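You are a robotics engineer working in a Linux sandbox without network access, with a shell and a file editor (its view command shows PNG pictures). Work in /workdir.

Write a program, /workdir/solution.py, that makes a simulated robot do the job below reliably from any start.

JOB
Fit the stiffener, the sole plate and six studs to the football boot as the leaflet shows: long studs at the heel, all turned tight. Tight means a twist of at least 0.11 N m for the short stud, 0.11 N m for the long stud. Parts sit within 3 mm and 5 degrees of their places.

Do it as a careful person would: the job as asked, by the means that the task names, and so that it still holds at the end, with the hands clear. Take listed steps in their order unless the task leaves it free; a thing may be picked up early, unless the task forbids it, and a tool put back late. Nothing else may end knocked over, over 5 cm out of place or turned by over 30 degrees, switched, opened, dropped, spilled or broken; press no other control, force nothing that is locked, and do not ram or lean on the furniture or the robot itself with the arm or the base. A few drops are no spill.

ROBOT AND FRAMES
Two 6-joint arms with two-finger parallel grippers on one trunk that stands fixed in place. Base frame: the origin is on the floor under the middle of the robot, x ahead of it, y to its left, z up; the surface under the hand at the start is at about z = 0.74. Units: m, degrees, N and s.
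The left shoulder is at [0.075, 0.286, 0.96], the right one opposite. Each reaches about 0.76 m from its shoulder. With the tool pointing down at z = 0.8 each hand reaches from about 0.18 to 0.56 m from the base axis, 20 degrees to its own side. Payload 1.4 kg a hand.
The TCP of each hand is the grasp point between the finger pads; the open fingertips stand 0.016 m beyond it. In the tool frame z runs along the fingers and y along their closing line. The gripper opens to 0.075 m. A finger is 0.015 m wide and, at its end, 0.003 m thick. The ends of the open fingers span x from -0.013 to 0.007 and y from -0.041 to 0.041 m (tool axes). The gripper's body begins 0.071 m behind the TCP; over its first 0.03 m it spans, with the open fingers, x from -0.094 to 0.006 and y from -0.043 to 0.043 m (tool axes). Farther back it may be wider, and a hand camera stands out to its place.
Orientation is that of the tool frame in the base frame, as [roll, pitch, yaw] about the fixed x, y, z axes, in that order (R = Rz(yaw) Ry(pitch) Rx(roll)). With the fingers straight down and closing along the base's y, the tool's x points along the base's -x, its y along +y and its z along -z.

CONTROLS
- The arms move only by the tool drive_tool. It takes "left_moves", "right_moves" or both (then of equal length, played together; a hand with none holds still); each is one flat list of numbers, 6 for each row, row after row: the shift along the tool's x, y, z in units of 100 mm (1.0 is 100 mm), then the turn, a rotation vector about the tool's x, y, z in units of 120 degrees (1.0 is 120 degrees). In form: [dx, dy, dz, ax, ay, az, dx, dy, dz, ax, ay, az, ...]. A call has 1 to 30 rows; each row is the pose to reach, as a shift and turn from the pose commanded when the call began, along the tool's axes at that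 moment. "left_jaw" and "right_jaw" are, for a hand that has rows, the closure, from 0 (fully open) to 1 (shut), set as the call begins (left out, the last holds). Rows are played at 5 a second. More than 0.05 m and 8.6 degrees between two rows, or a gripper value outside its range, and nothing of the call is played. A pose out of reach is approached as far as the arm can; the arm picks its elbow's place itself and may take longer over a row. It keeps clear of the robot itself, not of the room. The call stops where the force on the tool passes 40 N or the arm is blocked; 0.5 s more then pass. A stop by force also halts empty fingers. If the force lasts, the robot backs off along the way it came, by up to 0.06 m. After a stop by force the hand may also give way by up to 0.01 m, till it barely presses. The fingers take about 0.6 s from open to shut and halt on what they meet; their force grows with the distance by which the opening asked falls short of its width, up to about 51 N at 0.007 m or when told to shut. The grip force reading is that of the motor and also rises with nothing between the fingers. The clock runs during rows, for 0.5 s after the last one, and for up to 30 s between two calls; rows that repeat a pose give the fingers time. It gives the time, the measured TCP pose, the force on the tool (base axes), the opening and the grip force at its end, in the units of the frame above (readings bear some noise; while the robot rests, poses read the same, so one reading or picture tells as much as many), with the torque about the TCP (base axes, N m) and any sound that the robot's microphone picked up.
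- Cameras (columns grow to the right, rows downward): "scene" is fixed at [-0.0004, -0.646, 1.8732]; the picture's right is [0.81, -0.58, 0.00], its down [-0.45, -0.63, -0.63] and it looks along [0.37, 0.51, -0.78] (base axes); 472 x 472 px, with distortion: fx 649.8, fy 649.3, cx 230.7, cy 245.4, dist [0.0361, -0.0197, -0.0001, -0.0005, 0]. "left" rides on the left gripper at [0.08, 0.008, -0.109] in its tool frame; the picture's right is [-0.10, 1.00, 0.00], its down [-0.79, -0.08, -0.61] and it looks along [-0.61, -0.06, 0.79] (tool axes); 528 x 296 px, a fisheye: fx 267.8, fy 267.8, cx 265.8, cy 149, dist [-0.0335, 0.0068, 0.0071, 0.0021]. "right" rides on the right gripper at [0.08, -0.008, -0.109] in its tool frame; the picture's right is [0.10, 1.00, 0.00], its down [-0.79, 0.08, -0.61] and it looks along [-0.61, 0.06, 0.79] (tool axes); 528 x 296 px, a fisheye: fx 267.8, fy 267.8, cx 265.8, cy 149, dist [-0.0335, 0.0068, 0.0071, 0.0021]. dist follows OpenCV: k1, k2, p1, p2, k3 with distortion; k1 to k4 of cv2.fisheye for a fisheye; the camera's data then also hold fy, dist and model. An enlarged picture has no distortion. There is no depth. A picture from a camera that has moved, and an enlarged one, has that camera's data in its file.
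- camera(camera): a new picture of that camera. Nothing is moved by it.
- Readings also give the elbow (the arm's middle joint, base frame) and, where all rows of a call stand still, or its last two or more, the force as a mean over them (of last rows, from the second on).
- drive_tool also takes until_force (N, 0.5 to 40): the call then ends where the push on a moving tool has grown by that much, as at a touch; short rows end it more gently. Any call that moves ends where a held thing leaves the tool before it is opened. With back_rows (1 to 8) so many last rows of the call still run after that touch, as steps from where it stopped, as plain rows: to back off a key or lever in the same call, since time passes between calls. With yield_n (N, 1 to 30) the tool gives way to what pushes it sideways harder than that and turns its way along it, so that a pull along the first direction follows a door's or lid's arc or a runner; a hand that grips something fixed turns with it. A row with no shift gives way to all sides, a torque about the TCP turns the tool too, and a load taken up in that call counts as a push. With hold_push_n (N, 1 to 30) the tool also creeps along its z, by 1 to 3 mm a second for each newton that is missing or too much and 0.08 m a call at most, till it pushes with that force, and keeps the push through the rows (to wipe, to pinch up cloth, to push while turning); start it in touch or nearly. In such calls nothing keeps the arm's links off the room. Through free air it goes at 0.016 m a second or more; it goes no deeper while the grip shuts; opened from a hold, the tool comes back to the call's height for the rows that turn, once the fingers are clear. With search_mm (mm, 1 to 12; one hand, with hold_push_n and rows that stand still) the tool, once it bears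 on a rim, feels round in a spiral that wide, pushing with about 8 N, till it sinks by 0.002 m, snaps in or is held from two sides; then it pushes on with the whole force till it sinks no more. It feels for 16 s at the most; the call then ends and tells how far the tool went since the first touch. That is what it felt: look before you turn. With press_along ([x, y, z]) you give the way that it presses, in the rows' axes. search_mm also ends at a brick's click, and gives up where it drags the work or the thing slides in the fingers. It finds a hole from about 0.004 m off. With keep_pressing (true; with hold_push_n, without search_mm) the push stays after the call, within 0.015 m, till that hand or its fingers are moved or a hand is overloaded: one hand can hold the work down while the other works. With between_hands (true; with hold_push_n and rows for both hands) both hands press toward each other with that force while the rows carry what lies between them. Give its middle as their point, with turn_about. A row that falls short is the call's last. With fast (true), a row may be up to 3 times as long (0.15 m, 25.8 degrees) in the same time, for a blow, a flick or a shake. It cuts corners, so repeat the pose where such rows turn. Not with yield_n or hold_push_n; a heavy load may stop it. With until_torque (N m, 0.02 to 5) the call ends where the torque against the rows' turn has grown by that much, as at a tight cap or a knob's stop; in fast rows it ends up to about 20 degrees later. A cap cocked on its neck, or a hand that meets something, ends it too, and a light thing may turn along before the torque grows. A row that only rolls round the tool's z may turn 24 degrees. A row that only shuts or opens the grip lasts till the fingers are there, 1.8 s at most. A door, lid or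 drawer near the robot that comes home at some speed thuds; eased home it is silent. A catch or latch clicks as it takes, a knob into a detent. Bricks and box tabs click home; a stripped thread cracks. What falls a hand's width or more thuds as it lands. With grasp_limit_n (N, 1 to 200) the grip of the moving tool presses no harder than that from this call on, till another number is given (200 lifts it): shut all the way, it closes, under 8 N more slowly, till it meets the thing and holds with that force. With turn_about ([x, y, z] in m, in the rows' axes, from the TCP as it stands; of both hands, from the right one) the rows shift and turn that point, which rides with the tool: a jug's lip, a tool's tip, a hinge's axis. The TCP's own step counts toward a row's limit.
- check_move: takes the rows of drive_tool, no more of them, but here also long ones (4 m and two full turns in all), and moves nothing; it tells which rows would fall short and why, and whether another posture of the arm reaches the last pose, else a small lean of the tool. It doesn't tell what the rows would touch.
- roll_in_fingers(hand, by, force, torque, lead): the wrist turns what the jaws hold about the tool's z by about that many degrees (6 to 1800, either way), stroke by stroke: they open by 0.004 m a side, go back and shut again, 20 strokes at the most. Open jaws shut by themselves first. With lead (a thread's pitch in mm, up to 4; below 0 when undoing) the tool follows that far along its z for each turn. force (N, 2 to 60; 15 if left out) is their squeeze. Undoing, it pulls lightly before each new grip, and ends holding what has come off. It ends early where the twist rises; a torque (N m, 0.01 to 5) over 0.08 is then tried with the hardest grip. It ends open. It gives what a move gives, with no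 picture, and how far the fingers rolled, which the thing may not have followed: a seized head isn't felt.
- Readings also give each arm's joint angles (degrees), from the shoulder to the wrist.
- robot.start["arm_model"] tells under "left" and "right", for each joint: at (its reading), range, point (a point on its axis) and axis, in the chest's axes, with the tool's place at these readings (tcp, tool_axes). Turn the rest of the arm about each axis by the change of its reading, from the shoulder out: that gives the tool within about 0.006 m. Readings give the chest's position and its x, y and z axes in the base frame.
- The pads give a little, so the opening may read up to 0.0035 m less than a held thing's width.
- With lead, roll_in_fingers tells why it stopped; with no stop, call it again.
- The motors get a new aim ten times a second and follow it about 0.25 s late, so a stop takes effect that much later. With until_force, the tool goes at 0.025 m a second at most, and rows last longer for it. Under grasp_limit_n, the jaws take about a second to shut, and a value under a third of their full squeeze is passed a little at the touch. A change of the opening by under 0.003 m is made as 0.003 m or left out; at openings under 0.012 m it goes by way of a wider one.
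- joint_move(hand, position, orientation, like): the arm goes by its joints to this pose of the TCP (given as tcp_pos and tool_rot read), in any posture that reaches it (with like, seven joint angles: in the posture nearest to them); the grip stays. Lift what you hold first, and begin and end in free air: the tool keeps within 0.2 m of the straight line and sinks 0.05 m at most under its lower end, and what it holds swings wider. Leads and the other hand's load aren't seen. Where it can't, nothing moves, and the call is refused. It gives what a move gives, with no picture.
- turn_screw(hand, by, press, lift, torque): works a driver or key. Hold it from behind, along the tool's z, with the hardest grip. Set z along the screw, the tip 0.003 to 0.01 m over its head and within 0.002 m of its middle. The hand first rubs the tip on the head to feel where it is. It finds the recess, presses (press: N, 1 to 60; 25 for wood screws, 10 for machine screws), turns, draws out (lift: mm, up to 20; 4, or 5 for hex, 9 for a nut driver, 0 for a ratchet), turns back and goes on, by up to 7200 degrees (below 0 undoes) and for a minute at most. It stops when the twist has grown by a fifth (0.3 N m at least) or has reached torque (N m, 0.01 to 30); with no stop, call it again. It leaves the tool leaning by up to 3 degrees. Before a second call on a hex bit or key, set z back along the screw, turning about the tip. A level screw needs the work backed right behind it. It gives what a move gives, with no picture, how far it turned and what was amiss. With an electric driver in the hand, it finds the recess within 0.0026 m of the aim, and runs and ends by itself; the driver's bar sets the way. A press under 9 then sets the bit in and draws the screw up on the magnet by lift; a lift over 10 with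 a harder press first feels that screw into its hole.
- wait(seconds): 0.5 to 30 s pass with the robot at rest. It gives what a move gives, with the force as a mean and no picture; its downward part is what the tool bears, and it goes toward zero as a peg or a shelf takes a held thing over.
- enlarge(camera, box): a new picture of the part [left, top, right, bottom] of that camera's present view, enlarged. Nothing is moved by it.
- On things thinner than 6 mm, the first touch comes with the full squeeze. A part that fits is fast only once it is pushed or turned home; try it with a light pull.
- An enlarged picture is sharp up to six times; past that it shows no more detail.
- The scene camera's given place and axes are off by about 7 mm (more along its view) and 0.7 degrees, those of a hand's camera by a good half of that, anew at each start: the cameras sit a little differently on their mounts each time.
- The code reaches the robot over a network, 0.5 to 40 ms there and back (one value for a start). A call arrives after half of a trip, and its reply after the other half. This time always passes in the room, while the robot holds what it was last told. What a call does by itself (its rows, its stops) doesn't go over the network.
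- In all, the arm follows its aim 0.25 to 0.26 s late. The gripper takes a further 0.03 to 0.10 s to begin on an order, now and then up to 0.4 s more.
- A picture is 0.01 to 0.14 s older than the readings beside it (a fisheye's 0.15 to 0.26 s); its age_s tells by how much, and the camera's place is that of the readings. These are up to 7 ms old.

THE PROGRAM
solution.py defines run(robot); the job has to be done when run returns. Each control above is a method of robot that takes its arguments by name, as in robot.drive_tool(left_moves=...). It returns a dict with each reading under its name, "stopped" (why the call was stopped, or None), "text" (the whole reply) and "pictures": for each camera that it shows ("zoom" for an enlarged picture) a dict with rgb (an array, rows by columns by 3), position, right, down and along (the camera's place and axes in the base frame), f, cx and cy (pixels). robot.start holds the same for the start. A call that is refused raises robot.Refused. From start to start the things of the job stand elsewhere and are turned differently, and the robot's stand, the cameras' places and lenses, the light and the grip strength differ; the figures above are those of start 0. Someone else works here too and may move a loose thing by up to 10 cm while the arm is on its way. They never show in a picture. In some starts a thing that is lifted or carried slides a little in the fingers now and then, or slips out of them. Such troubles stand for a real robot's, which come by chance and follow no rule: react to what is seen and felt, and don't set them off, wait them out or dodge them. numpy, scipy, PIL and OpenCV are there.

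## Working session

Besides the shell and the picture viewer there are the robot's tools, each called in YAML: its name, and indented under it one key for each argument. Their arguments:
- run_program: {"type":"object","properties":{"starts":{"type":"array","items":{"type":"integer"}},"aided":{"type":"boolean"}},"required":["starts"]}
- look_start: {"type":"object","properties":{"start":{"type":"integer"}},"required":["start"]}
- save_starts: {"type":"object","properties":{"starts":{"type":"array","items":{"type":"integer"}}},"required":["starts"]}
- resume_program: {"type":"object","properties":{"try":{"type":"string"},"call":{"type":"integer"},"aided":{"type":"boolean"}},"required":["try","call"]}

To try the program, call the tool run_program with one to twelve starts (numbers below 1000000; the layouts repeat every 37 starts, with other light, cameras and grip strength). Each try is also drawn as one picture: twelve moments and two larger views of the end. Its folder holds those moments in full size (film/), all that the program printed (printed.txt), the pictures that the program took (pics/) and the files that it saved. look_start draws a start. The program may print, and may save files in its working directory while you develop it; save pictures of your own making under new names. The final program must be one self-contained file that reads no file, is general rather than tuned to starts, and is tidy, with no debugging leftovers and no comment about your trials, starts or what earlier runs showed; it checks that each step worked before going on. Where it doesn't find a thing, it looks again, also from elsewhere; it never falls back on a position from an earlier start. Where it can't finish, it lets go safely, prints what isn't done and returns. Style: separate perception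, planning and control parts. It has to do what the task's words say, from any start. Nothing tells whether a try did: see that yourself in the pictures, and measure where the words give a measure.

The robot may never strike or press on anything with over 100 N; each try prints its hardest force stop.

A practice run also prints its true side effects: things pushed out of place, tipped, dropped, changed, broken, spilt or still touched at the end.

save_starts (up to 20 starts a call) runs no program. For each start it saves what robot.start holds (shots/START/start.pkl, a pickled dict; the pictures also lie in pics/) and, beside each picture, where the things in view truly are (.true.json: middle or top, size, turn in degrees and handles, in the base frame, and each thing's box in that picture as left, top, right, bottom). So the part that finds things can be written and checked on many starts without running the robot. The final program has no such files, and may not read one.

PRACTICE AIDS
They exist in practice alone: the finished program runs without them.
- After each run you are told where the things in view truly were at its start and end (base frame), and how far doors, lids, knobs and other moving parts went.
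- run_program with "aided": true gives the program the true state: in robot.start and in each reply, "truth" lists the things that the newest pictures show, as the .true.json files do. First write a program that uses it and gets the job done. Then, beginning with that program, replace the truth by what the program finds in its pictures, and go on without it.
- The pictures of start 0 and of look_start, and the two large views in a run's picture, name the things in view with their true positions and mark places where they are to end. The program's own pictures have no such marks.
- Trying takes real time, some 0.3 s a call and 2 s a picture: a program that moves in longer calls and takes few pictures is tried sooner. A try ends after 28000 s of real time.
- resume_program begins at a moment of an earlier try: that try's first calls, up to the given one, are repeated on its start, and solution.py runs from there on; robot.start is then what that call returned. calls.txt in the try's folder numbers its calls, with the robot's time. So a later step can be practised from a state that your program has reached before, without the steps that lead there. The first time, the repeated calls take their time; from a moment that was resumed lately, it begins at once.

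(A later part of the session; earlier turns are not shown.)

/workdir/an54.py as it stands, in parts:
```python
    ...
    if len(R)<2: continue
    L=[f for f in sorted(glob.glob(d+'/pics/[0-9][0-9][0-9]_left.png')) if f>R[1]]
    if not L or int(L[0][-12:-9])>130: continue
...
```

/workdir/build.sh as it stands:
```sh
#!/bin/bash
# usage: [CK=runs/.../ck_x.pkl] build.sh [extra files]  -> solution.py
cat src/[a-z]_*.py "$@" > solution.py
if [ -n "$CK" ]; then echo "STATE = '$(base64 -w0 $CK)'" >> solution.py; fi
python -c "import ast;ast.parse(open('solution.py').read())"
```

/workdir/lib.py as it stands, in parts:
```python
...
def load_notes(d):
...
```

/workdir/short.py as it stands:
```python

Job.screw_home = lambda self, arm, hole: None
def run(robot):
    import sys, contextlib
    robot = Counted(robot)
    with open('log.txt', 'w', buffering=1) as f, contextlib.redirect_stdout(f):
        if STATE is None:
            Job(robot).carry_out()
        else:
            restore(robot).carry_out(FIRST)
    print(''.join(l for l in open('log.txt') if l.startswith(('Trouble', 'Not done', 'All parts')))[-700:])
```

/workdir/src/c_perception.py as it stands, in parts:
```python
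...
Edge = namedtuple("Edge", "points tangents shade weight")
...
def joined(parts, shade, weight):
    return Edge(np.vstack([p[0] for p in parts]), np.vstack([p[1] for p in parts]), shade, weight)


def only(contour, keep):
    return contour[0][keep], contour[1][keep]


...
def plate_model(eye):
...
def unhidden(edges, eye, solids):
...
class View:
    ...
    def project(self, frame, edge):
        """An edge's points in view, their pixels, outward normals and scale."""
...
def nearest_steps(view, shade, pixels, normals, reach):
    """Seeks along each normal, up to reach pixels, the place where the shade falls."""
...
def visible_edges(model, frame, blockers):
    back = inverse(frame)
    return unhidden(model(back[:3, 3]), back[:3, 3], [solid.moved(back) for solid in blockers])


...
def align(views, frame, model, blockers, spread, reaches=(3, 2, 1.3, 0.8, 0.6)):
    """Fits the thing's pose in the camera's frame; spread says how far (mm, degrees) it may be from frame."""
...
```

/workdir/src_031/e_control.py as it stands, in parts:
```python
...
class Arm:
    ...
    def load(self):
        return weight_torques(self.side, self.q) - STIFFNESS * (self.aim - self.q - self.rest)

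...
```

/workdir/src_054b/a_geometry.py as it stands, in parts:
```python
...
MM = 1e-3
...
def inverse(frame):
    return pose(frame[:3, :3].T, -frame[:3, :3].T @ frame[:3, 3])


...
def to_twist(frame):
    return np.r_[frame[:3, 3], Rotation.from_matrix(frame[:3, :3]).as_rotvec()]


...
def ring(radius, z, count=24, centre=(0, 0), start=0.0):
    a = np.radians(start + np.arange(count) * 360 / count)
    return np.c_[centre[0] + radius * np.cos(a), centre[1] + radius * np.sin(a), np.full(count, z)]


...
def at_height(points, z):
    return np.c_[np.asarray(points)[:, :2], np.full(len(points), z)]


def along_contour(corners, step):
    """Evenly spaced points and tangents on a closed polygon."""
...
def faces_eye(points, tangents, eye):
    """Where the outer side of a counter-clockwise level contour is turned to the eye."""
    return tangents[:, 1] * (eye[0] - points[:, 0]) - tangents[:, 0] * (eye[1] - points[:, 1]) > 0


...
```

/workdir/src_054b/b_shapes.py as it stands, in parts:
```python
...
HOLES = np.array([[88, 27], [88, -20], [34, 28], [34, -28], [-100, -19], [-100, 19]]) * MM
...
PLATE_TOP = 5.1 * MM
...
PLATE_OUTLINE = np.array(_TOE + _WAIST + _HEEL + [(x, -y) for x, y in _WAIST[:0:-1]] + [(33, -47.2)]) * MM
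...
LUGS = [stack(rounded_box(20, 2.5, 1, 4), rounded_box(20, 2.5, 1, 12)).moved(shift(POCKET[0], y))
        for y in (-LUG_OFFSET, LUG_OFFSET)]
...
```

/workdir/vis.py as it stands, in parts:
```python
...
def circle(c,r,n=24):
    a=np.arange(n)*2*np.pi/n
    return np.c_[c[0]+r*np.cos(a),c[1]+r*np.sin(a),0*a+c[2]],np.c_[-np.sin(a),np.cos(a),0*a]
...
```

```bash
cd /workdir && ls runs/058_start518/pics | grep png | tr '\n' ' '; cat an54.py | head -30; python - <<'E'
import cv2,glob,numpy as np,os,re
fs=sorted(glob.glob('runs/058_start518/pics/*.png'))
num=lambda f:int(os.path.basename(f).split('_')[0])
L=[num(f) for f in fs if f.endswith('_left.png')]; print(L)
first=[k for k in L if k>110][0]
fs=[f for f in fs if num(f)>=first][:24]
T=[]
for f in fs:
    im=cv2.imread(f); h,w=im.shape[:2]; sc=min(300/w,300/h); im=cv2.resize(im,None,fx=sc,fy=sc,interpolation=cv2.INTER_AREA)[::-1,::-1]
    t=np.zeros((300,300,3),np.uint8); t[:im.shape[0],:im.shape[1]]=im[:300,:300]
    cv2.putText(t,str(num(f)),(3,14),0,0.5,(0,255,255),1); T.append(t)
cv2.imwrite('v/r58.png',np.vstack([np.hstack(T[i:i+6]) for i in range(0,24,6)]))
E
```

```text
000_left.png 000_right.png 000_scene.png 004_zoom.png 005_zoom.png 007_left.png 008_zoom.png 009_zoom.png 012_zoom.png 013_zoom.png 015_zoom.png 016_zoom.png 019_zoom.png 020_zoom.png 022_zoom.png 023_zoom.png 026_zoom.png 027_zoom.png 029_zoom.png 030_zoom.png 032_zoom.png 033_zoom.png 036_zoom.png 037_zoom.png 039_zoom.png 040_zoom.png 042_zoom.png 043_zoom.png 047_zoom.png 048_zoom.png 051_right.png 052_zoom.png 053_zoom.png 055_zoom.png 056_zoom.png 059_zoom.png 060_zoom.png 062_zoom.png 063_zoom.png 066_zoom.png 067_zoom.png 069_zoom.png 070_zoom.png 073_zoom.png 074_zoom.png 076_zoom.png 077_zoom.png 079_zoom.png 080_zoom.png 083_zoom.png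 084_zoom.png 086_zoom.png 087_zoom.png 091_left.png 092_zoom.png 095_zoom.png 103_zoom.png 112_zoom.png 116_zoom.png 119_zoom.png 120_zoom.png 123_zoom.png 131_zoom.png 132_zoom.png 133_zoom.png 134_zoom.png 137_zoom.png 138_zoom.png 139_zoom.png 140_zoom.png 142_zoom.png 143_zoom.png 144_zoom.png 145_zoom.png 148_zoom.png 149_zoom.png 150_zoom.png 151_zoom.png 156_zoom.png 157_zoom.png 158_zoom.png 159_zoom.png 161_left.png 162_zoom.png 163_zoom.png 166_zoom.png 167_zoom.png 171_zoom.png 172_zoom.png 176_zoom.png 177_zoom.png 183_zoom.png 184_zoom.png 200_left.png 201_zoom.png 202_zoom.png 203_zoom.png 204_zoom.png 205_zoom.png 206_zoom.png 207_left.png 208_zoom.png 209_zoom.png 212_zoom.png 213_zoom.png 214_zoom.png 215_zoom.png 216_zoom.png 217_zoom.png 223_left.png 224_zoom.png 225_zoom.png 226_zoom.png 227_zoom.png 228_zoom.png 230_zoom.png 231_left.png 232_zoom.png 233_zoom.png 235_zoom.png 236_zoom.png 237_zoom.png 238_zoom.png 239_zoom.png 240_zoom.png 247_left.png 248_zoom.png 249_zoom.png 250_zoom.png 251_zoom.png 252_zoom.png 253_zoom.png 254_left.png 255_zoom.png 256_zoom.png 258_zoom.png 259_zoom.png 260_zoom.png 261_zoom.png 262_zoom.png 263_zoom.png 270_left.png 271_zoom.png 272_zoom.png 273_zoom.png 274_zoom.png 275_zoom.png 276_zoom.png 277_left.png 278_zoom.png 279_zoom.png 281_zoom.png 282_zoom.png 289_zoom.png 290_zoom.png 293_zoom.png 294_zoom.png 297_zoom.png 298_zoom.png 301_zoom.png 302_zoom.png from lib import *
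import json
def pic(path):
    p=json.load(open(path[:-4]+'.json')); p['rgb']=cv2.imread(path)[...,::-1]
    l,_,r=np.linalg.svd(np.array([p['right'],p['down'],p['along']]).T)
    return View(p), pose(l@r,p['position'])
if __name__=='__main__':
  rows=[]
  for d in sorted(glob.glob('runs/0[45]*')+glob.glob('runs/03[5-9]*')):
    R=sorted(glob.glob(d+'/pics/[0-9][0-9][0-9]_right.png'))
    if len(R)<2: continue
    L=[f for f in sorted(glob.glob(d+'/pics/[0-9][0-9][0-9]_left.png')) if f>R[1]]
    if not L or int(L[0][-12:-9])>130: continue
    v,cam=pic(L[0]); rgb=v.rgb
    ticks=np.arange(-.2,.2,.002)
    grid=np.stack(np.meshgrid(0.6+ticks,0.33+ticks,[0.745],indexing='ij'),-1)[:,:,0]
    px=v.pixels(carry(inverse(cam),grid)); im=sample(rgb,px); ok=v.shows(px)
    lg=60*np.log(im+20); bg=lg[...,2]-lg[...,1]; br=lg[...,2]-lg[...,0]
    s=cv2.GaussianBlur(np.where(ok&(br>15),bg,0).astype(np.float32),(0,0),4); i,j=np.unravel_index(s.argmax(),s.shape)
    tab=np.median(im[ok],0); tl=60*np.log(tab+20)
    w=(slice(max(0,i-40),i+40),slice(max(0,j-40),j+40)); m=(bg[w]>(s.max()+tl[2]-tl[1])/2)&ok[w]&(br[w]>15)
    rows.append((np.percentile(bg[w][m],50),L[0],np.median(im[w][m],0),np.percentile(bg[w][m],[25,50]),np.percentile(br[w][m],[25,50]),m.sum(),tab,tl[2]-tl[1],tl[2]-tl[0],is_blue(im[w][m]).mean()))
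  rows.sort(key=lambda r:r[0])
  for r in rows[:12]+rows[-4:]: print(*[round(float(x),2) if np.ndim(x)==0 and not isinstance(x,str) else x for x in r[1:]])
  print(len(rows),'table bg',np.percentile([r[7] for r in rows],[0,5,50,95,100]),'isblue',np.percentile([r[9] for r in rows],[0,2,5,10,50]))
[0, 7, 91, 161, 200, 207, 223, 231, 247, 254, 270, 277]
```

View /workdir/v/r58.png

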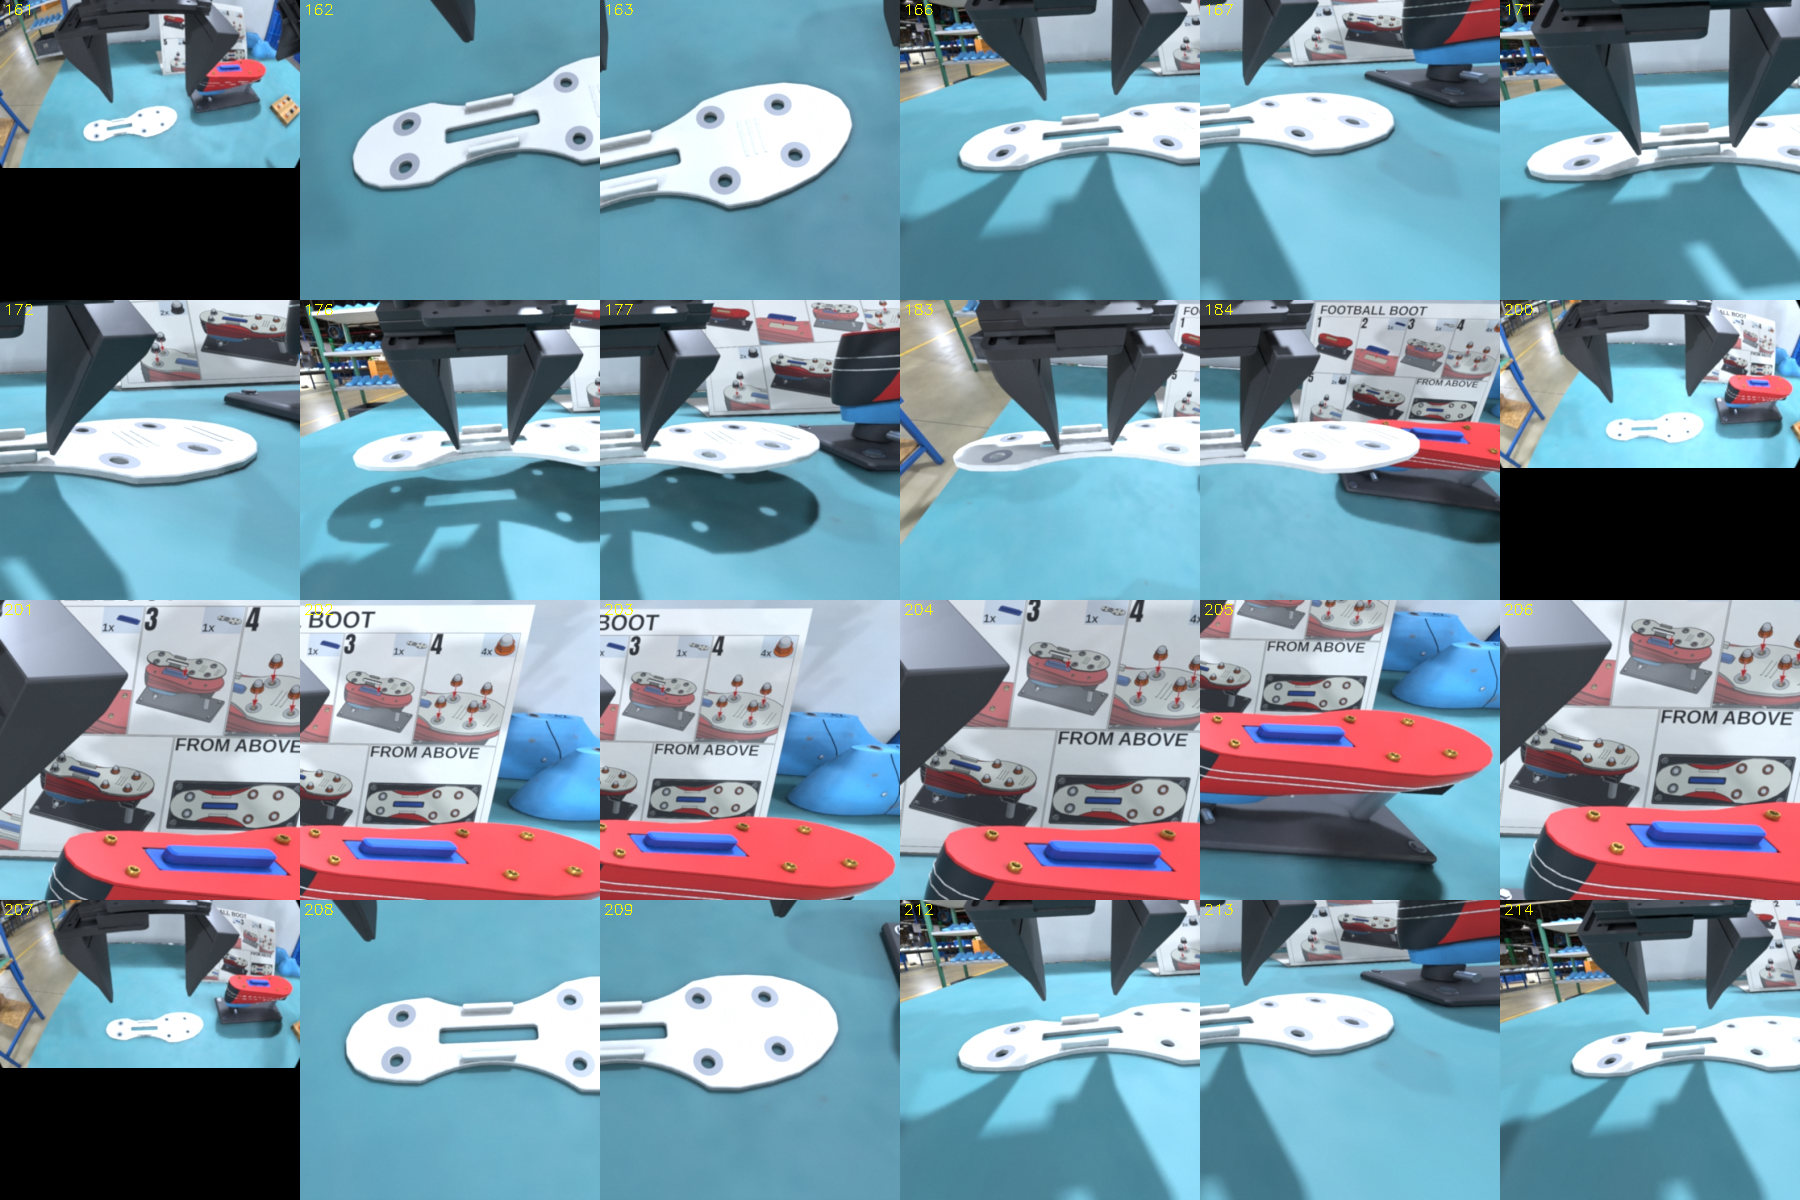

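```bash
cd /workdir && python - <<'E'
import cv2,glob,numpy as np,json
for k in (162,163,166,167,171,172,176,177,183,184,208,209,212,213,214,215,216,217,235,236,237,238,239,240,258,259,260,261,262,263,281,282,289,290,301,302):
    f=f'runs/058_start518/pics/{k}_zoom.png'; im=cv2.imread(f)[...,::-1].astype(float); j=json.load(open(f[:-4]+'.json'))
    h,w=im.shape[:2]
    tab=(im[...,2]-im[...,0]>50)&(im[...,1]-im[...,0]>35)
    print(k,im.shape[:2],round(j['f']),'mean',im.mean().round(),'lin',((im/255)**2.2).mean().round(3),'table p80',np.percentile(im[tab],80,axis=0),'sat',(im.min(2)>245).mean().round(3), np.percentile(im.reshape(-1,3),99,axis=0))
E
./build.sh dbg.py short.py
```

```text
162 (528, 528) 890 mean 149.0 lin 0.356 table p80 [ 92. 154. 174.] sat 0.001 [240. 252. 255.]
163 (528, 528) 1001 mean 163.0 lin 0.43 table p80 [103. 163. 185.] sat 0.132 [255. 255. 255.]
166 (528, 528) 305 mean 145.0 lin 0.361 table p80 [124. 199. 224.] sat 0.071 [255. 255. 255.]
167 (528, 528) 305 mean 157.0 lin 0.419 table p80 [131. 205. 231.] sat 0.066 [255. 255. 255.]
171 (528, 528) 410 mean 132.0 lin 0.313 table p80 [128. 205. 232.] sat 0.059 [255. 255. 255.]
172 (528, 528) 444 mean 156.0 lin 0.418 table p80 [131. 205. 231.] sat 0.086 [255. 255. 255.]
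176 (528, 528) 335 mean 139.0 lin 0.352 table p80 [130. 215. 242.] sat 0.062 [255. 255. 255.]
177 (528, 528) 353 mean 138.0 lin 0.347 table p80 [127. 198. 223.] sat 0.059 [255. 255. 255.]
183 (528, 528) 335 mean 159.0 lin 0.424 table p80 [131. 208. 235.] sat 0.041 [255. 255. 255.]
184 (528, 528) 353 mean 151.0 lin 0.393 table p80 [120. 191. 216.] sat 0.061 [255. 255. 255.]
208 (528, 528) 942 mean 173.0 lin 0.476 table p80 [111. 181. 204.] sat 0.144 [255. 255. 255.]
209 (528, 528) 934 mean 163.0 lin 0.427 table p80 [102. 162. 184.] sat 0.154 [255. 255. 255.]
212 (528, 528) 304 mean 158.0 lin 0.427 table p80 [139. 219. 247.] sat 0.081 [255. 255. 255.]
213 (528, 528) 301 mean 154.0 lin 0.399 table p80 [125. 196. 222.] sat 0.066 [255. 255. 255.]
214 (528, 528) 268 mean 145.0 lin 0.37 table p80 [133. 209. 236.] sat 0.066 [255. 255. 255.]
215 (528, 528) 230 mean 167.0 lin 0.452 table p80 [127. 203. 229.] sat 0.041 [255. 255. 255.]
216 (528, 528) 223 mean 137.0 lin 0.342 table p80 [131. 207. 233.] sat 0.056 [255. 255. 255.]
217 (528, 528) 206 mean 159.0 lin 0.418 table p80 [127. 203. 229.] sat 0.04 [255. 255. 255.]
235 (528, 528) 301 mean 161.0 lin 0.443 table p80 [142. 224. 252.] sat 0.082 [255. 255. 255.]
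236 (528, 528) 295 mean 153.0 lin 0.395 table p80 [124. 195. 220.] sat 0.063 [255. 255. 255.]
237 (528, 528) 265 mean 153.0 lin 0.412 table p80 [141. 222. 250.] sat 0.071 [255. 255. 255.]
238 (528, 528) 230 mean 177.0 lin 0.508 table p80 [135. 215. 243.] sat 0.044 [255. 255. 255.]
239 (528, 528) 220 mean 135.0 lin 0.335 table p80 [130. 204. 231.] sat 0.055 [255. 255. 255.]
240 (528, 528) 204 mean 172.0 lin 0.496 table p80 [139. 222. 250.] sat 0.046 [255. 255. 255.]
258 (528, 528) 301 mean 143.0 lin 0.349 table p80 [124. 198. 224.] sat 0.067 [255. 255. 255.]
259 (528, 528) 300 mean 162.0 lin 0.445 table p80 [133. 209. 236.] sat 0.064 [255. 255. 255.]
260 (528, 528) 265 mean 144.0 lin 0.364 table p80 [132. 209. 236.] sat 0.062 [255. 255. 255.]
261 (528, 528) 230 mean 169.0 lin 0.463 table p80 [128. 205. 232.] sat 0.039 [255. 255. 255.]
262 (528, 528) 220 mean 133.0 lin 0.324 table p80 [128. 202. 228.] sat 0.051 [255. 255. 255.]
263 (528, 528) 206 mean 159.0 lin 0.419 table p80 [127. 203. 230.] sat 0.038 [255. 255. 255.]
281 (528, 528) 305 mean 141.0 lin 0.343 table p80 [122. 194. 219.] sat 0.068 [255. 255. 255.]
282 (528, 528) 304 mean 148.0 lin 0.369 table p80 [119. 188. 212.] sat 0.063 [255. 255. 255.]
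289 (528, 528) 407 mean 126.0 lin 0.286 table p80 [120. 196. 222.] sat 0.057 [255. 255. 255.]
290 (528, 528) 446 mean 154.0 lin 0.412 table p80 [131. 203. 229.] sat 0.086 [255. 255. 255.]
301 (528, 528) 336 mean 132.0 lin 0.34 table p80 [120. 199. 223.] sat 0.055 [255. 255. 255.]
302 (528, 528) 355 mean 148.0 lin 0.417 table p80 [133. 221. 252.] sat 0.07 [255. 255. 255.]
```

run_program:
  starts: [518,512,520]

```text
start 518: the program ran to its end; ended at 964 s after 757 calls; force stops 0; side effects: none; picture: runs/059_start518/film.png
truly, at the start (base frame, m): stiffener middle [0.663, 0.283, 0.746], turned -58.0 degrees; sole plate middle [0.46, 0.34, 0.746], turned -82.0 degrees; short stud middle [0.369, -0.21, 0.763], turned -78.0 degrees; short stud middle [0.39, -0.308, 0.763], turned -78.0 degrees; short stud middle [0.418, -0.2, 0.763], turned -78.0 degrees; short stud middle [0.428, -0.248, 0.763], turned -78.0 degrees; long stud middle [0.379, -0.259, 0.765], turned -78.0 degrees; long stud middle [0.439, -0.297, 0.765], turned -78.0 degrees; stud block middle [0.404, -0.254, 0.749], turned -78.0 degrees
truly, at the end (base frame, m): stiffener middle [0.531, 0.032, 0.869], turned -90.0 degrees; sole plate middle [0.531, 0.0, 0.871], turned -90.0 degrees; short stud middle [0.557, -0.088, 0.879], turned -82.0 degrees; short stud middle [0.558, -0.034, 0.879], turned -78.0 degrees; short stud middle [0.51, -0.088, 0.879], turned -80.0 degrees; short stud middle [0.502, -0.034, 0.879], turned -75.0 degrees; long stud middle [0.549, 0.1, 0.881], turned -7.0 degrees; long stud middle [0.511, 0.1, 0.881], turned -65.0 degrees; stud block middle [0.403, -0.254, 0.749], turned -78.0 degrees
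Trouble: the sole plate has slid far in the fingers.
Trouble: the sole plate has slid far in the fingers.
Trouble: the sole plate has slid far in the fingers.
Trouble: the sole plate has slid far in the fingers.
Trouble: the sole plate has slid far in the fingers.
All parts are fitted and tight.

start 512: the program ran to its end; ended at 586 s after 432 calls; force stops 0; side effects: none; picture: runs/059_start512/film.png
truly, at the start (base frame, m): stiffener middle [0.626, 0.314, 0.746], turned -84.0 degrees; sole plate middle [0.466, 0.276, 0.746], turned -107.0 degrees; short stud middle [0.449, -0.198, 0.763], turned -112.0 degrees; short stud middle [0.412, -0.291, 0.763], turned -112.0 degrees; short stud middle [0.495, -0.217, 0.763], turned -112.0 degrees; short stud middle [0.477, -0.263, 0.763], turned -112.0 degrees; long stud middle [0.43, -0.244, 0.765], turned -112.0 degrees; long stud middle [0.458, -0.309, 0.765], turned -112.0 degrees; stud block middle [0.453, -0.254, 0.749], turned -112.0 degrees
truly, at the end (base frame, m): stiffener middle [0.531, 0.032, 0.869], turned -90.0 degrees; sole plate middle [0.531, -0.001, 0.871], turned -90.0 degrees; short stud middle [0.558, -0.034, 0.879], turned -136.0 degrees; short stud middle [0.557, -0.088, 0.879], turned -81.0 degrees; short stud middle [0.502, -0.034, 0.879], turned -133.0 degrees; short stud middle [0.51, -0.088, 0.879], turned -80.0 degrees; long stud middle [0.549, 0.1, 0.881], turned -125.0 degrees; long stud middle [0.511, 0.1, 0.881], turned -63.0 degrees; stud block middle [0.453, -0.254, 0.749], turned -112.0 degrees
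All parts are fitted and tight.

start 520: the program ran to its end; ended at 617 s after 481 calls; force stops 0; side effects: none; picture: runs/059_start520/film.png
truly, at the start (base frame, m): stiffener middle [0.572, 0.264, 0.746], turned -93.0 degrees; sole plate middle [0.428, 0.278, 0.746], turned -82.0 degrees; short stud middle [0.43, -0.228, 0.763], turned -78.0 degrees; short stud middle [0.45, -0.326, 0.763], turned -78.0 degrees; short stud middle [0.479, -0.218, 0.763], turned -78.0 degrees; short stud middle [0.489, -0.267, 0.763], turned -78.0 degrees; long stud middle [0.44, -0.277, 0.765], turned -78.0 degrees; long stud middle [0.499, -0.316, 0.765], turned -78.0 degrees; stud block middle [0.464, -0.272, 0.749], turned -78.0 degrees
truly, at the end (base frame, m): stiffener middle [0.531, 0.032, 0.869], turned -90.0 degrees; sole plate middle [0.531, 0.0, 0.871], turned -90.0 degrees; short stud middle [0.557, -0.088, 0.879], turned -83.0 degrees; short stud middle [0.558, -0.034, 0.879], turned -78.0 degrees; short stud middle [0.51, -0.088, 0.879], turned -81.0 degrees; short stud middle [0.502, -0.034, 0.879], turned -75.0 degrees; long stud middle [0.549, 0.1, 0.881], turned -66.0 degrees; long stud middle [0.511, 0.1, 0.881], turned -64.0 degrees; stud block middle [0.464, -0.272, 0.749], turned -78.0 degrees
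All parts are fitted and tight.
```

```bash
cd /workdir && cp final_058.py solution.py; grep -E "sole plate|Trouble|hold" runs/059_start518/log.txt | cut -c1-130 | head -70; for s in 512 520; do echo == $s; grep -B8 "^Trouble" runs/059_start$s/log.txt | cut -c1-150; done
```

```text
  101   93 hold (0.8 0.8 0.4 | 1.1 -0.2 0.8)
  112   99 hold (0.0 0.0 0.0 | -0.4 0.1 -0.4)
  136  125   o066 l spot sole plate [465.06 335.96 735.3 ] yaw -82.4 tilt 0.5 1.00 301
  140  128   o068 l sole plate [466.04 339.08 736.45] yaw -81.9 tilt 0.3 0.67 211
  145  134   o070 l sole plate [465.9  337.05 736.12] yaw -82.1 tilt 0.5 0.91 212
  148  137   o072 l sole plate [465.95 337.09 736.26] yaw -82.1 tilt 0.4 0.72 167
  152  141   o074 l sole plate [465.35 336.74 773.12] yaw -82.2 tilt 1.2 0.67 191
  152  141   o076 l sole plate [465.49 336.59 774.05] yaw -82.0 tilt 3.2 0.39 110
  152  141   o078 l sole plate [465.71 338.1  772.  ] yaw -83.5 tilt 1.6 0.44 126
  152  141   o080 l sole plate [467.67 336.25 777.48] yaw -82.5 tilt 11.9 0.24 67
  152  141   o082 l sole plate [467.8  336.4  778.65] yaw -81.3 tilt 10.8 0.19 49
  152  141   o084 l sole plate [462.46 336.53 766.15] yaw -82.4 tilt 17.3 0.14 42
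  152  141   o086 l sole plate [466.31 338.2  777.58] yaw -83.8 tilt 18.4 0.22 60
  152  141 hold (0.1 0.2 -0.3 | -0.5 -0.1 0.0)
  163  148   o090 l sole plate [535.9   -4.9  897.32] yaw -89.9 tilt 3.5 0.56 157
  163  148   o092 l sole plate [535.58  -5.19 898.63] yaw -90.0 tilt 2.9 0.27 77
  163  148   o094 l sole plate [534.92  -5.36 895.13] yaw -89.6 tilt 5.9 0.29 83
  163  148   o096 l sole plate [536.79  -7.18 900.65] yaw -87.9 tilt 7.5 0.21 60
  163  148   o098 l sole plate [538.25  -5.16 902.55] yaw -89.7 tilt 13.1 0.21 54
  163  148   o100 l sole plate [532.31  -1.35 889.47] yaw -91.0 tilt 16.8 0.09 26
  163  148   o102 l sole plate [536.2   -2.53 900.2 ] yaw -90.8 tilt 19.3 0.17 48
Trouble: the sole plate has slid far in the fingers.
    held = self.check_hold(arm, thing)
  File "solution.py", line 1654, in check_hold
    raise Trouble("the %s has slid far in the fingers" % thing.name)
  174  157   o105 l sole plate [354.12 347.49 984.46] yaw -74.4 tilt 25.0 0.57 162
  174  157   o107 l sole plate [355.16 348.15 986.44] yaw -75.3 tilt 31.1 0.28 79
  174  157   o109 l sole plate [351.96 346.24 983.07] yaw -74.2 tilt 21.4 0.32 91
  174  157   o111 l sole plate [355.77 346.6  988.93] yaw -75.0 tilt 36.8 0.23 65
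  174  157   o113 l sole plate [358.7  348.71 987.78] yaw -73.7 tilt 15.2 0.18 47
  174  157   o115 l sole plate [344.11 352.56 979.48] yaw -76.2 tilt 42.5 0.13 37
  174  157   o117 l sole plate [356.27 347.22 989.87] yaw -74.4 tilt 8.0 0.19 54
Trouble: the sole plate has slid far in the fingers.
    arm, held = self.left, self.check_hold(self.left, thing)
  File "solution.py", line 1654, in check_hold
    raise Trouble("the %s has slid far in the fingers" % thing.name)
  203  178   o120 l spot sole plate [678.21 -14.63 864.21] yaw -84.8 tilt 0.6 0.15 51
  203  180   o122 l spot sole plate [600.79 -56.83 864.25] yaw -28.2 tilt 0.8 0.11 49
  203  182   o124 l spot sole plate [644.19   1.35 865.25] yaw -66.7 tilt 1.0 0.12 47
  203  185   o126 l spot sole plate [465.34 334.8  735.47] yaw -82.5 tilt 0.5 1.00 298
  208  188   o128 l sole plate [466.48 335.68 736.79] yaw -82.3 tilt 0.3 0.61 192
  220  197   o130 l sole plate [466.17 336.98 736.48] yaw -82.0 tilt 0.3 0.67 151
  224  201   o132 l sole plate [463.14 336.55 774.5 ] yaw -81.6 tilt 0.8 0.52 145
  224  201   o134 l sole plate [464.28 337.94 774.25] yaw -82.5 tilt 3.7 0.28 78
  224  201   o136 l sole plate [461.8 331.3 772.9] yaw -81.9 tilt 2.6 0.29 81
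  224  201   o138 l sole plate [463.49 328.33 778.14] yaw -79.9 tilt 11.3 0.19 53
  224  201   o140 l sole plate [461.69 342.11 779.07] yaw -81.4 tilt 10.5 0.13 35
  224  201   o142 l sole plate [458.62 345.93 767.88] yaw -82.4 tilt 17.3 0.12 34
  224  201   o144 l sole plate [464.02 338.61 778.3 ] yaw -83.0 tilt 17.0 0.20 56
Trouble: the sole plate has slid far in the fingers.
    arm, held = self.left, self.check_hold(self.left, thing)
  File "solution.py", line 1654, in check_hold
    raise Trouble("the %s has slid far in the fingers" % thing.name)
  231  210   o147 l sole plate [352.42 347.18 984.1 ] yaw -74.7 tilt 25.3 0.55 154
  231  210   o149 l sole plate [352.74 348.78 983.93] yaw -75.7 tilt 28.3 0.27 76
  231  210   o151 l sole plate [350.84 340.23 983.33] yaw -74.6 tilt 21.5 0.23 63
  231  210   o153 l sole plate [354.18 346.94 988.45] yaw -76.1 tilt 37.3 0.21 57
  231  210   o155 l sole plate [356.05 347.74 987.58] yaw -74.2 tilt 16.6 0.24 61
  231  210   o157 l sole plate [342.66 352.56 977.73] yaw -75.0 tilt 43.9 0.12 36
  231  210   o159 l sole plate [353.27 353.24 987.38] yaw -75.6 tilt 8.3 0.13 37
Trouble: the sole plate has slid far in the fingers.
    arm, held = self.left, self.check_hold(self.left, thing)
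  File "solution.py", line 1654, in check_hold
    raise Trouble("the %s has slid far in the fingers" % thing.name)
  257  230   o162 l spot sole plate [677.2  -13.84 864.35] yaw -84.6 tilt 0.6 0.16 54
  257  232   o164 l spot sole plate [603.25 -59.86 862.13] yaw -28.2 tilt 1.3 0.11 47
  257  234   o166 l spot sole plate [644.25   1.82 865.93] yaw -66.3 tilt 0.6 0.16 61
  257  237   o168 l spot sole plate [466.35 332.56 735.03] yaw -82.7 tilt 0.4 0.91 271
  263  240   o170 l sole plate [467.2  333.61 736.43] yaw -82.5 tilt 0.3 0.61 192
  270  246   o172 l sole plate [466.59 334.24 736.35] yaw -82.3 tilt 0.3 0.62 142
== 512
== 520
```

```bash
cd /workdir && cat > an60.py <<'E'
from lib import *
def detail(view,frame,model,blockers,sc=3):
    im=cv2.resize(view.rgb.astype(np.uint8),None,fx=sc,fy=sc,interpolation=cv2.INTER_CUBIC); P=[]; st=[]
    for e in visible_edges(model,frame,blockers):
        pts,px,nr,scale=view.project(frame,e)
        if not len(px): continue
        r=nearest_steps(view,e.shade,px,nr,np.clip(0.6*scale,1.5,60)); found,good=r[:2]
        st.append((len(px),int(good.sum())))
        for p,g in zip(px,good): cv2.circle(im,tuple(int(round(((v+.5)*sc-.5)*16)) for v in p),22,(0,200,0) if g else (255,0,0),-1,cv2.LINE_AA,4)
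        P.append(px)
    P=np.vstack(P); c=int(P[:,1].mean()*sc); print(st)
    return im[max(0,c-170):max(0,c-170)+340][::-1,::-1]
if __name__=='__main__':
    N=[n for n in load_notes('059_start518') if n['tag']=='sole plate' and n['side']=='left']
    rows=[]
    for k in (132,128):
        n=[n for n in N if n['n']==k][0]
        rows+= [detail(v,n['local'],plate_model,n['blockers']) for v in n['views']]
    cv2.imwrite('v/g.png',np.vstack(rows)[...,::-1])
E
python an60.py; grep -E "      plate [01]" runs/059_start518/log.txt | awk '{printf "%s ", $4}'; echo; grep -E " r sole plate" runs/059_start518/log.txt | awk '{printf "%s ", $(NF-1)}'
```

```text
[(38, 38), (4, 4), (105, 58)]
[(39, 38), (2, 2), (92, 26)]
[(51, 51), (7, 7), (115, 72)]
[(45, 45), (3, 3), (92, 48)]
0.96 0.96 0.96 0.95 0.91 0.96 0.89 0.95 0.93 0.93 0.93 0.88 0.93 0.93 0.95 0.86 0.95 0.89 0.94 0.87 0.94 0.94 0.93 0.93 0.91 0.94 0.91 0.94 0.92 0.95 0.92 0.94 0.96 0.91 0.90 0.89 0.96 0.96 0.98 0.96 0.97 0.96 0.97 0.97 0.98 0.97 0.97 0.96 1.00 0.97 0.98 0.88 0.88 1.00 0.90 0.99 0.92 1.00 0.92 0.94 0.94 0.96 0.92 0.94 
1.00 0.99 1.00 0.99 1.00 1.00 0.99 0.98 1.00 1.00 1.00 1.00 1.00 0.98 0.99 0.99 1.00 0.99 1.00 0.99 0.98 1.00 1.00 0.98 0.98 
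```

View /workdir/v/g.png

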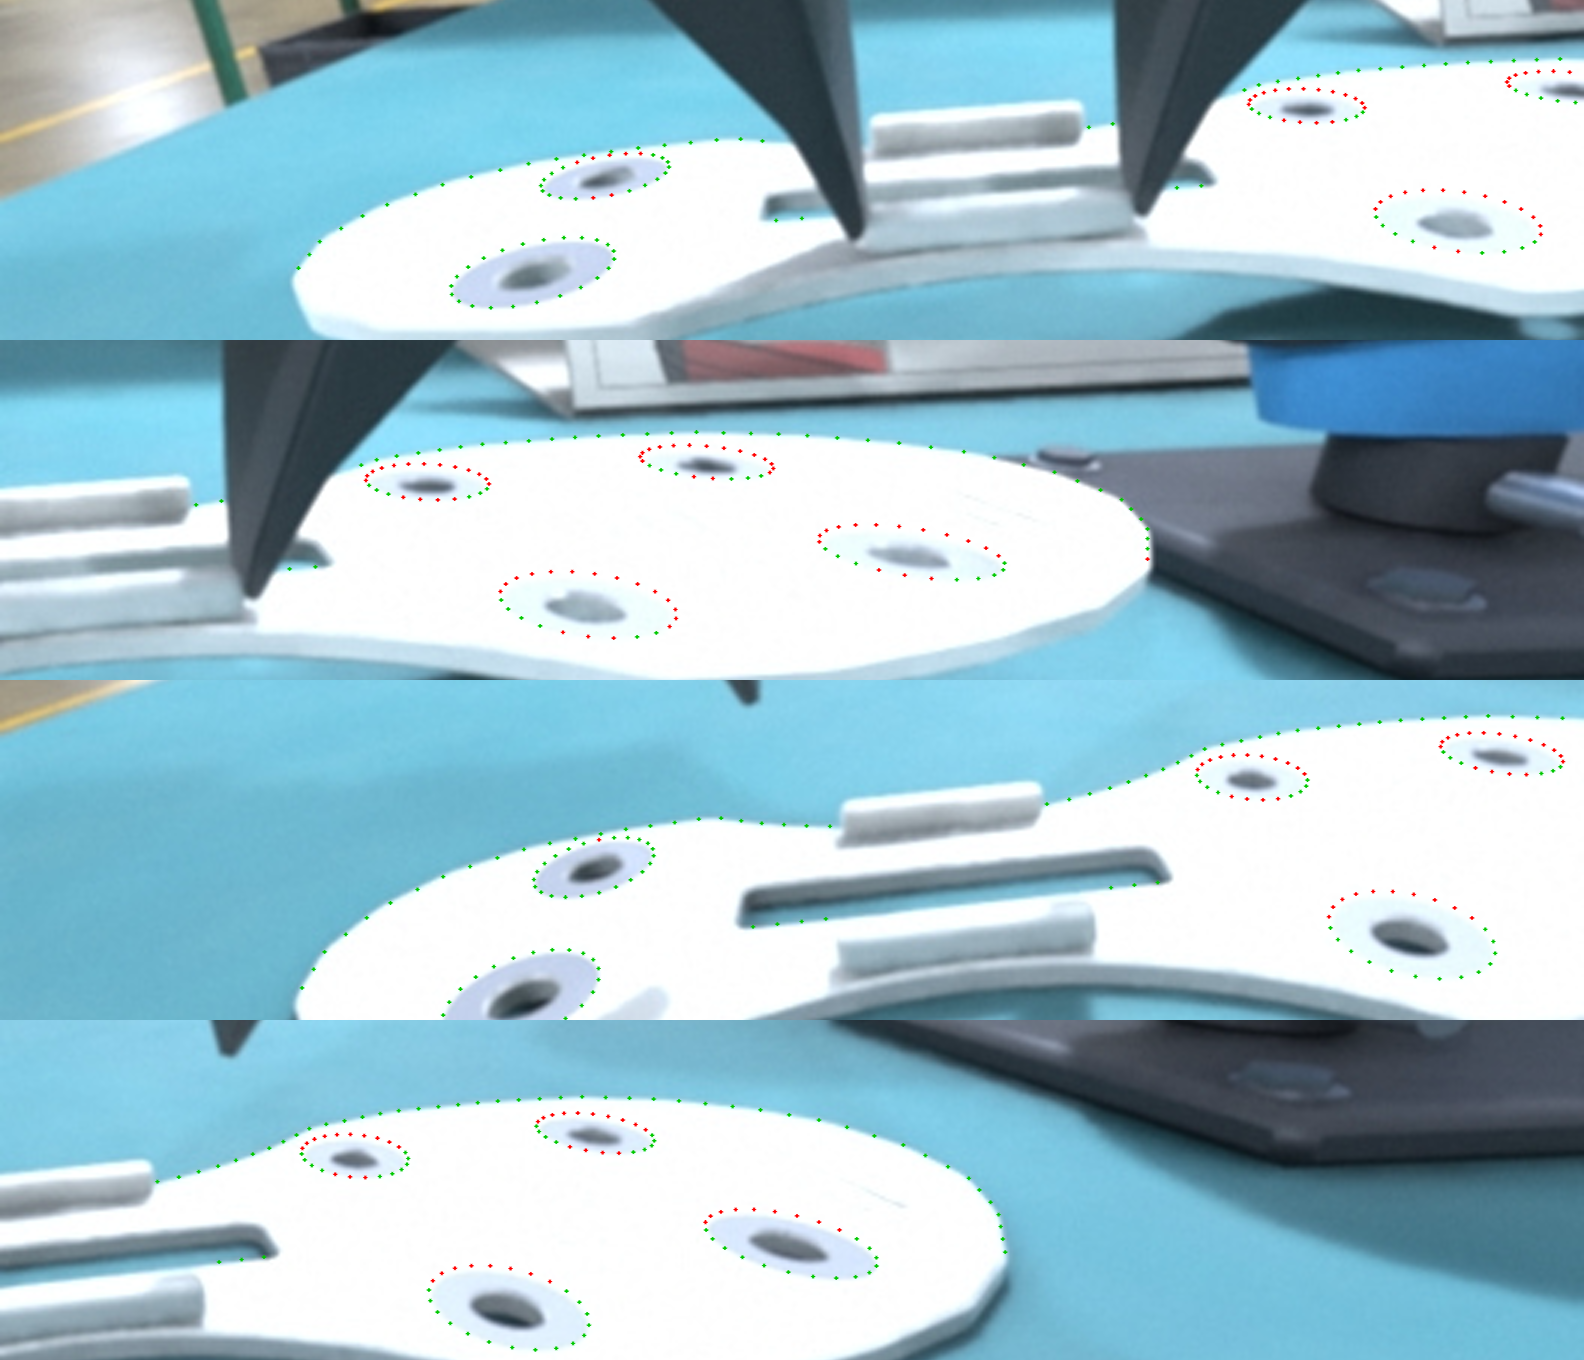

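```bash
cd /workdir && cat > an61.py <<'E'
from lib import *
import copy
cv2.setNumThreads(1)
def glare(r,step=1.5):
    def model(eye):
        e=plate_model(eye)
        bores=[along_contour(ring(r*MM,PLATE_TOP,72,h),step*MM) for h in HOLES]
        return e[:-1]+unhidden([joined(bores,shade_grey,1.0)],eye,LUGS)
    return model
def gain(views,g):
    out=[]
    for v in views:
        w=copy.copy(v); w.rgb=np.clip(v.rgb*g,0,255); out.append(w)
    return out
if __name__=='__main__':
    N=[n for n in load_notes('059_start518') if n['tag']=='sole plate' and n['side']=='left']
    N=[n for n in N if align(n['views'],n['local'],plate_model,n['blockers'],(1,1,1,.3,.3,.3),(0.8,0.6)).support>0.5]
    print(len(N))
    for r in (3.8,4.1,4.4,4.7,5.0,5.3):
        S=[align(n['views'],n['local'],glare(r),n['blockers'],(5,5,3,3,3,3)) for n in N]
        T=np.array([to_twist(inverse(n['local'])@s.pose) for n,s in zip(N,S)])*[1e3,1e3,1e3,57.3,57.3,57.3]
        print(r,np.percentile([s.support for s in S],[0,25,50,100]),T.mean(0),T.std(0))
E
python an61.py
```

```text
14
3.8 [0.42 0.47 0.5  0.69] [-0.56 -0.71 -0.55  0.02 -0.1  -0.26] [0.42 0.72 0.27 0.29 0.22 0.37]
4.1 [0.52 0.53 0.55 0.75] [-0.12 -0.54 -0.62  0.01 -0.   -0.11] [0.29 0.59 0.21 0.21 0.2  0.33]
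4.4 [0.56 0.6  0.61 0.76] [ 0.   -0.13 -0.78 -0.04 -0.05 -0.14] [0.1  0.33 0.17 0.21 0.1  0.14]
4.7 [0.56 0.62 0.64 0.74] [ 0.02 -0.04 -0.8  -0.09 -0.04 -0.13] [0.12 0.17 0.22 0.2  0.09 0.11]
5.0 [0.44 0.48 0.58 0.69] [-0.05 -0.19 -0.51 -0.16  0.08 -0.03] [0.2  0.28 0.19 0.22 0.09 0.14]
5.3 [0.39 0.52 0.58 0.64] [-0.17 -0.38 -0.24 -0.26  0.11  0.03] [0.24 0.3  0.11 0.24 0.08 0.14]
```

```bash
cd /workdir && cat > an62.py <<'E'
from an61 import *
from an60 import detail
def glare2(r,z,zn,step=2.5):
    def model(eye):
        e=plate_model(eye)
        bores=[along_contour(ring(r*MM,z*MM,72,h),step*MM) for h in HOLES]
        foot=along_contour(at_height(PLATE_OUTLINE,zn*MM),5*MM)
        return e[:-1]+unhidden([Edge(*only(foot,faces_eye(*foot,eye)),shade_white,0.3),joined(bores,shade_grey,0.3)],eye,LUGS)
    return model
if __name__=='__main__':
    N=[n for n in load_notes('059_start518') if n['tag']=='sole plate' and n['side']=='left']
    N=[n for n in N if align(n['views'],n['local'],plate_model,n['blockers'],(1,1,1,.3,.3,.3),(0.8,0.6)).support>0.5]
    for r,z,zn in product((4.5,),(4.0,4.4,4.8),(0,0.4,0.8)):
        S=[align(n['views'],n['local'],glare2(r,z,zn),n['blockers'],(5,5,3,3,3,3)) for n in N]
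        T=np.array([to_twist(inverse(n['local'])@s.pose) for n,s in zip(N,S)])*[1e3,1e3,1e3,57.3,57.3,57.3]
        print(r,z,zn,np.percentile([s.support for s in S],[0,25,50,100]),T.mean(0),T.std(0))
E
python an62.py
```

```text
4.5 4.0 0 [0.81 0.91 0.94 0.98] [-0.01 -0.13  0.27 -0.06  0.04 -0.01] [0.06 0.2  0.13 0.12 0.05 0.13]
4.5 4.0 0.4 [0.78 0.87 0.9  0.97] [-0.1  -0.46  0.26  0.14  0.06  0.09] [0.08 0.15 0.16 0.1  0.05 0.15]
4.5 4.0 0.8 [0.72 0.81 0.83 0.92] [-0.17 -0.67  0.17  0.39  0.07  0.14] [0.21 0.13 0.19 0.1  0.06 0.2 ]
4.5 4.4 0 [0.82 0.85 0.9  0.95] [-0.22 -0.06  0.17 -0.06  0.01 -0.1 ] [0.06 0.21 0.12 0.17 0.07 0.1 ]
4.5 4.4 0.4 [0.83 0.89 0.95 0.97] [-0.18 -0.33  0.14  0.15  0.04  0.  ] [0.04 0.19 0.12 0.12 0.06 0.11]
4.5 4.4 0.8 [0.8  0.87 0.92 0.97] [-0.23 -0.61  0.1   0.37  0.06  0.1 ] [0.07 0.12 0.18 0.09 0.04 0.12]
4.5 4.8 0 [0.64 0.71 0.74 0.85] [-0.42 -0.16  0.24 -0.12 -0.01 -0.13] [0.2  0.25 0.12 0.17 0.05 0.17]
4.5 4.8 0.4 [0.74 0.78 0.83 0.9 ] [-0.46 -0.32  0.11  0.15 -0.   -0.1 ] [0.14 0.17 0.12 0.16 0.07 0.11]
4.5 4.8 0.8 [0.79 0.81 0.87 0.93] [-0.38 -0.55  0.03  0.38  0.03  0.01] [0.15 0.12 0.15 0.12 0.06 0.1 ]
```

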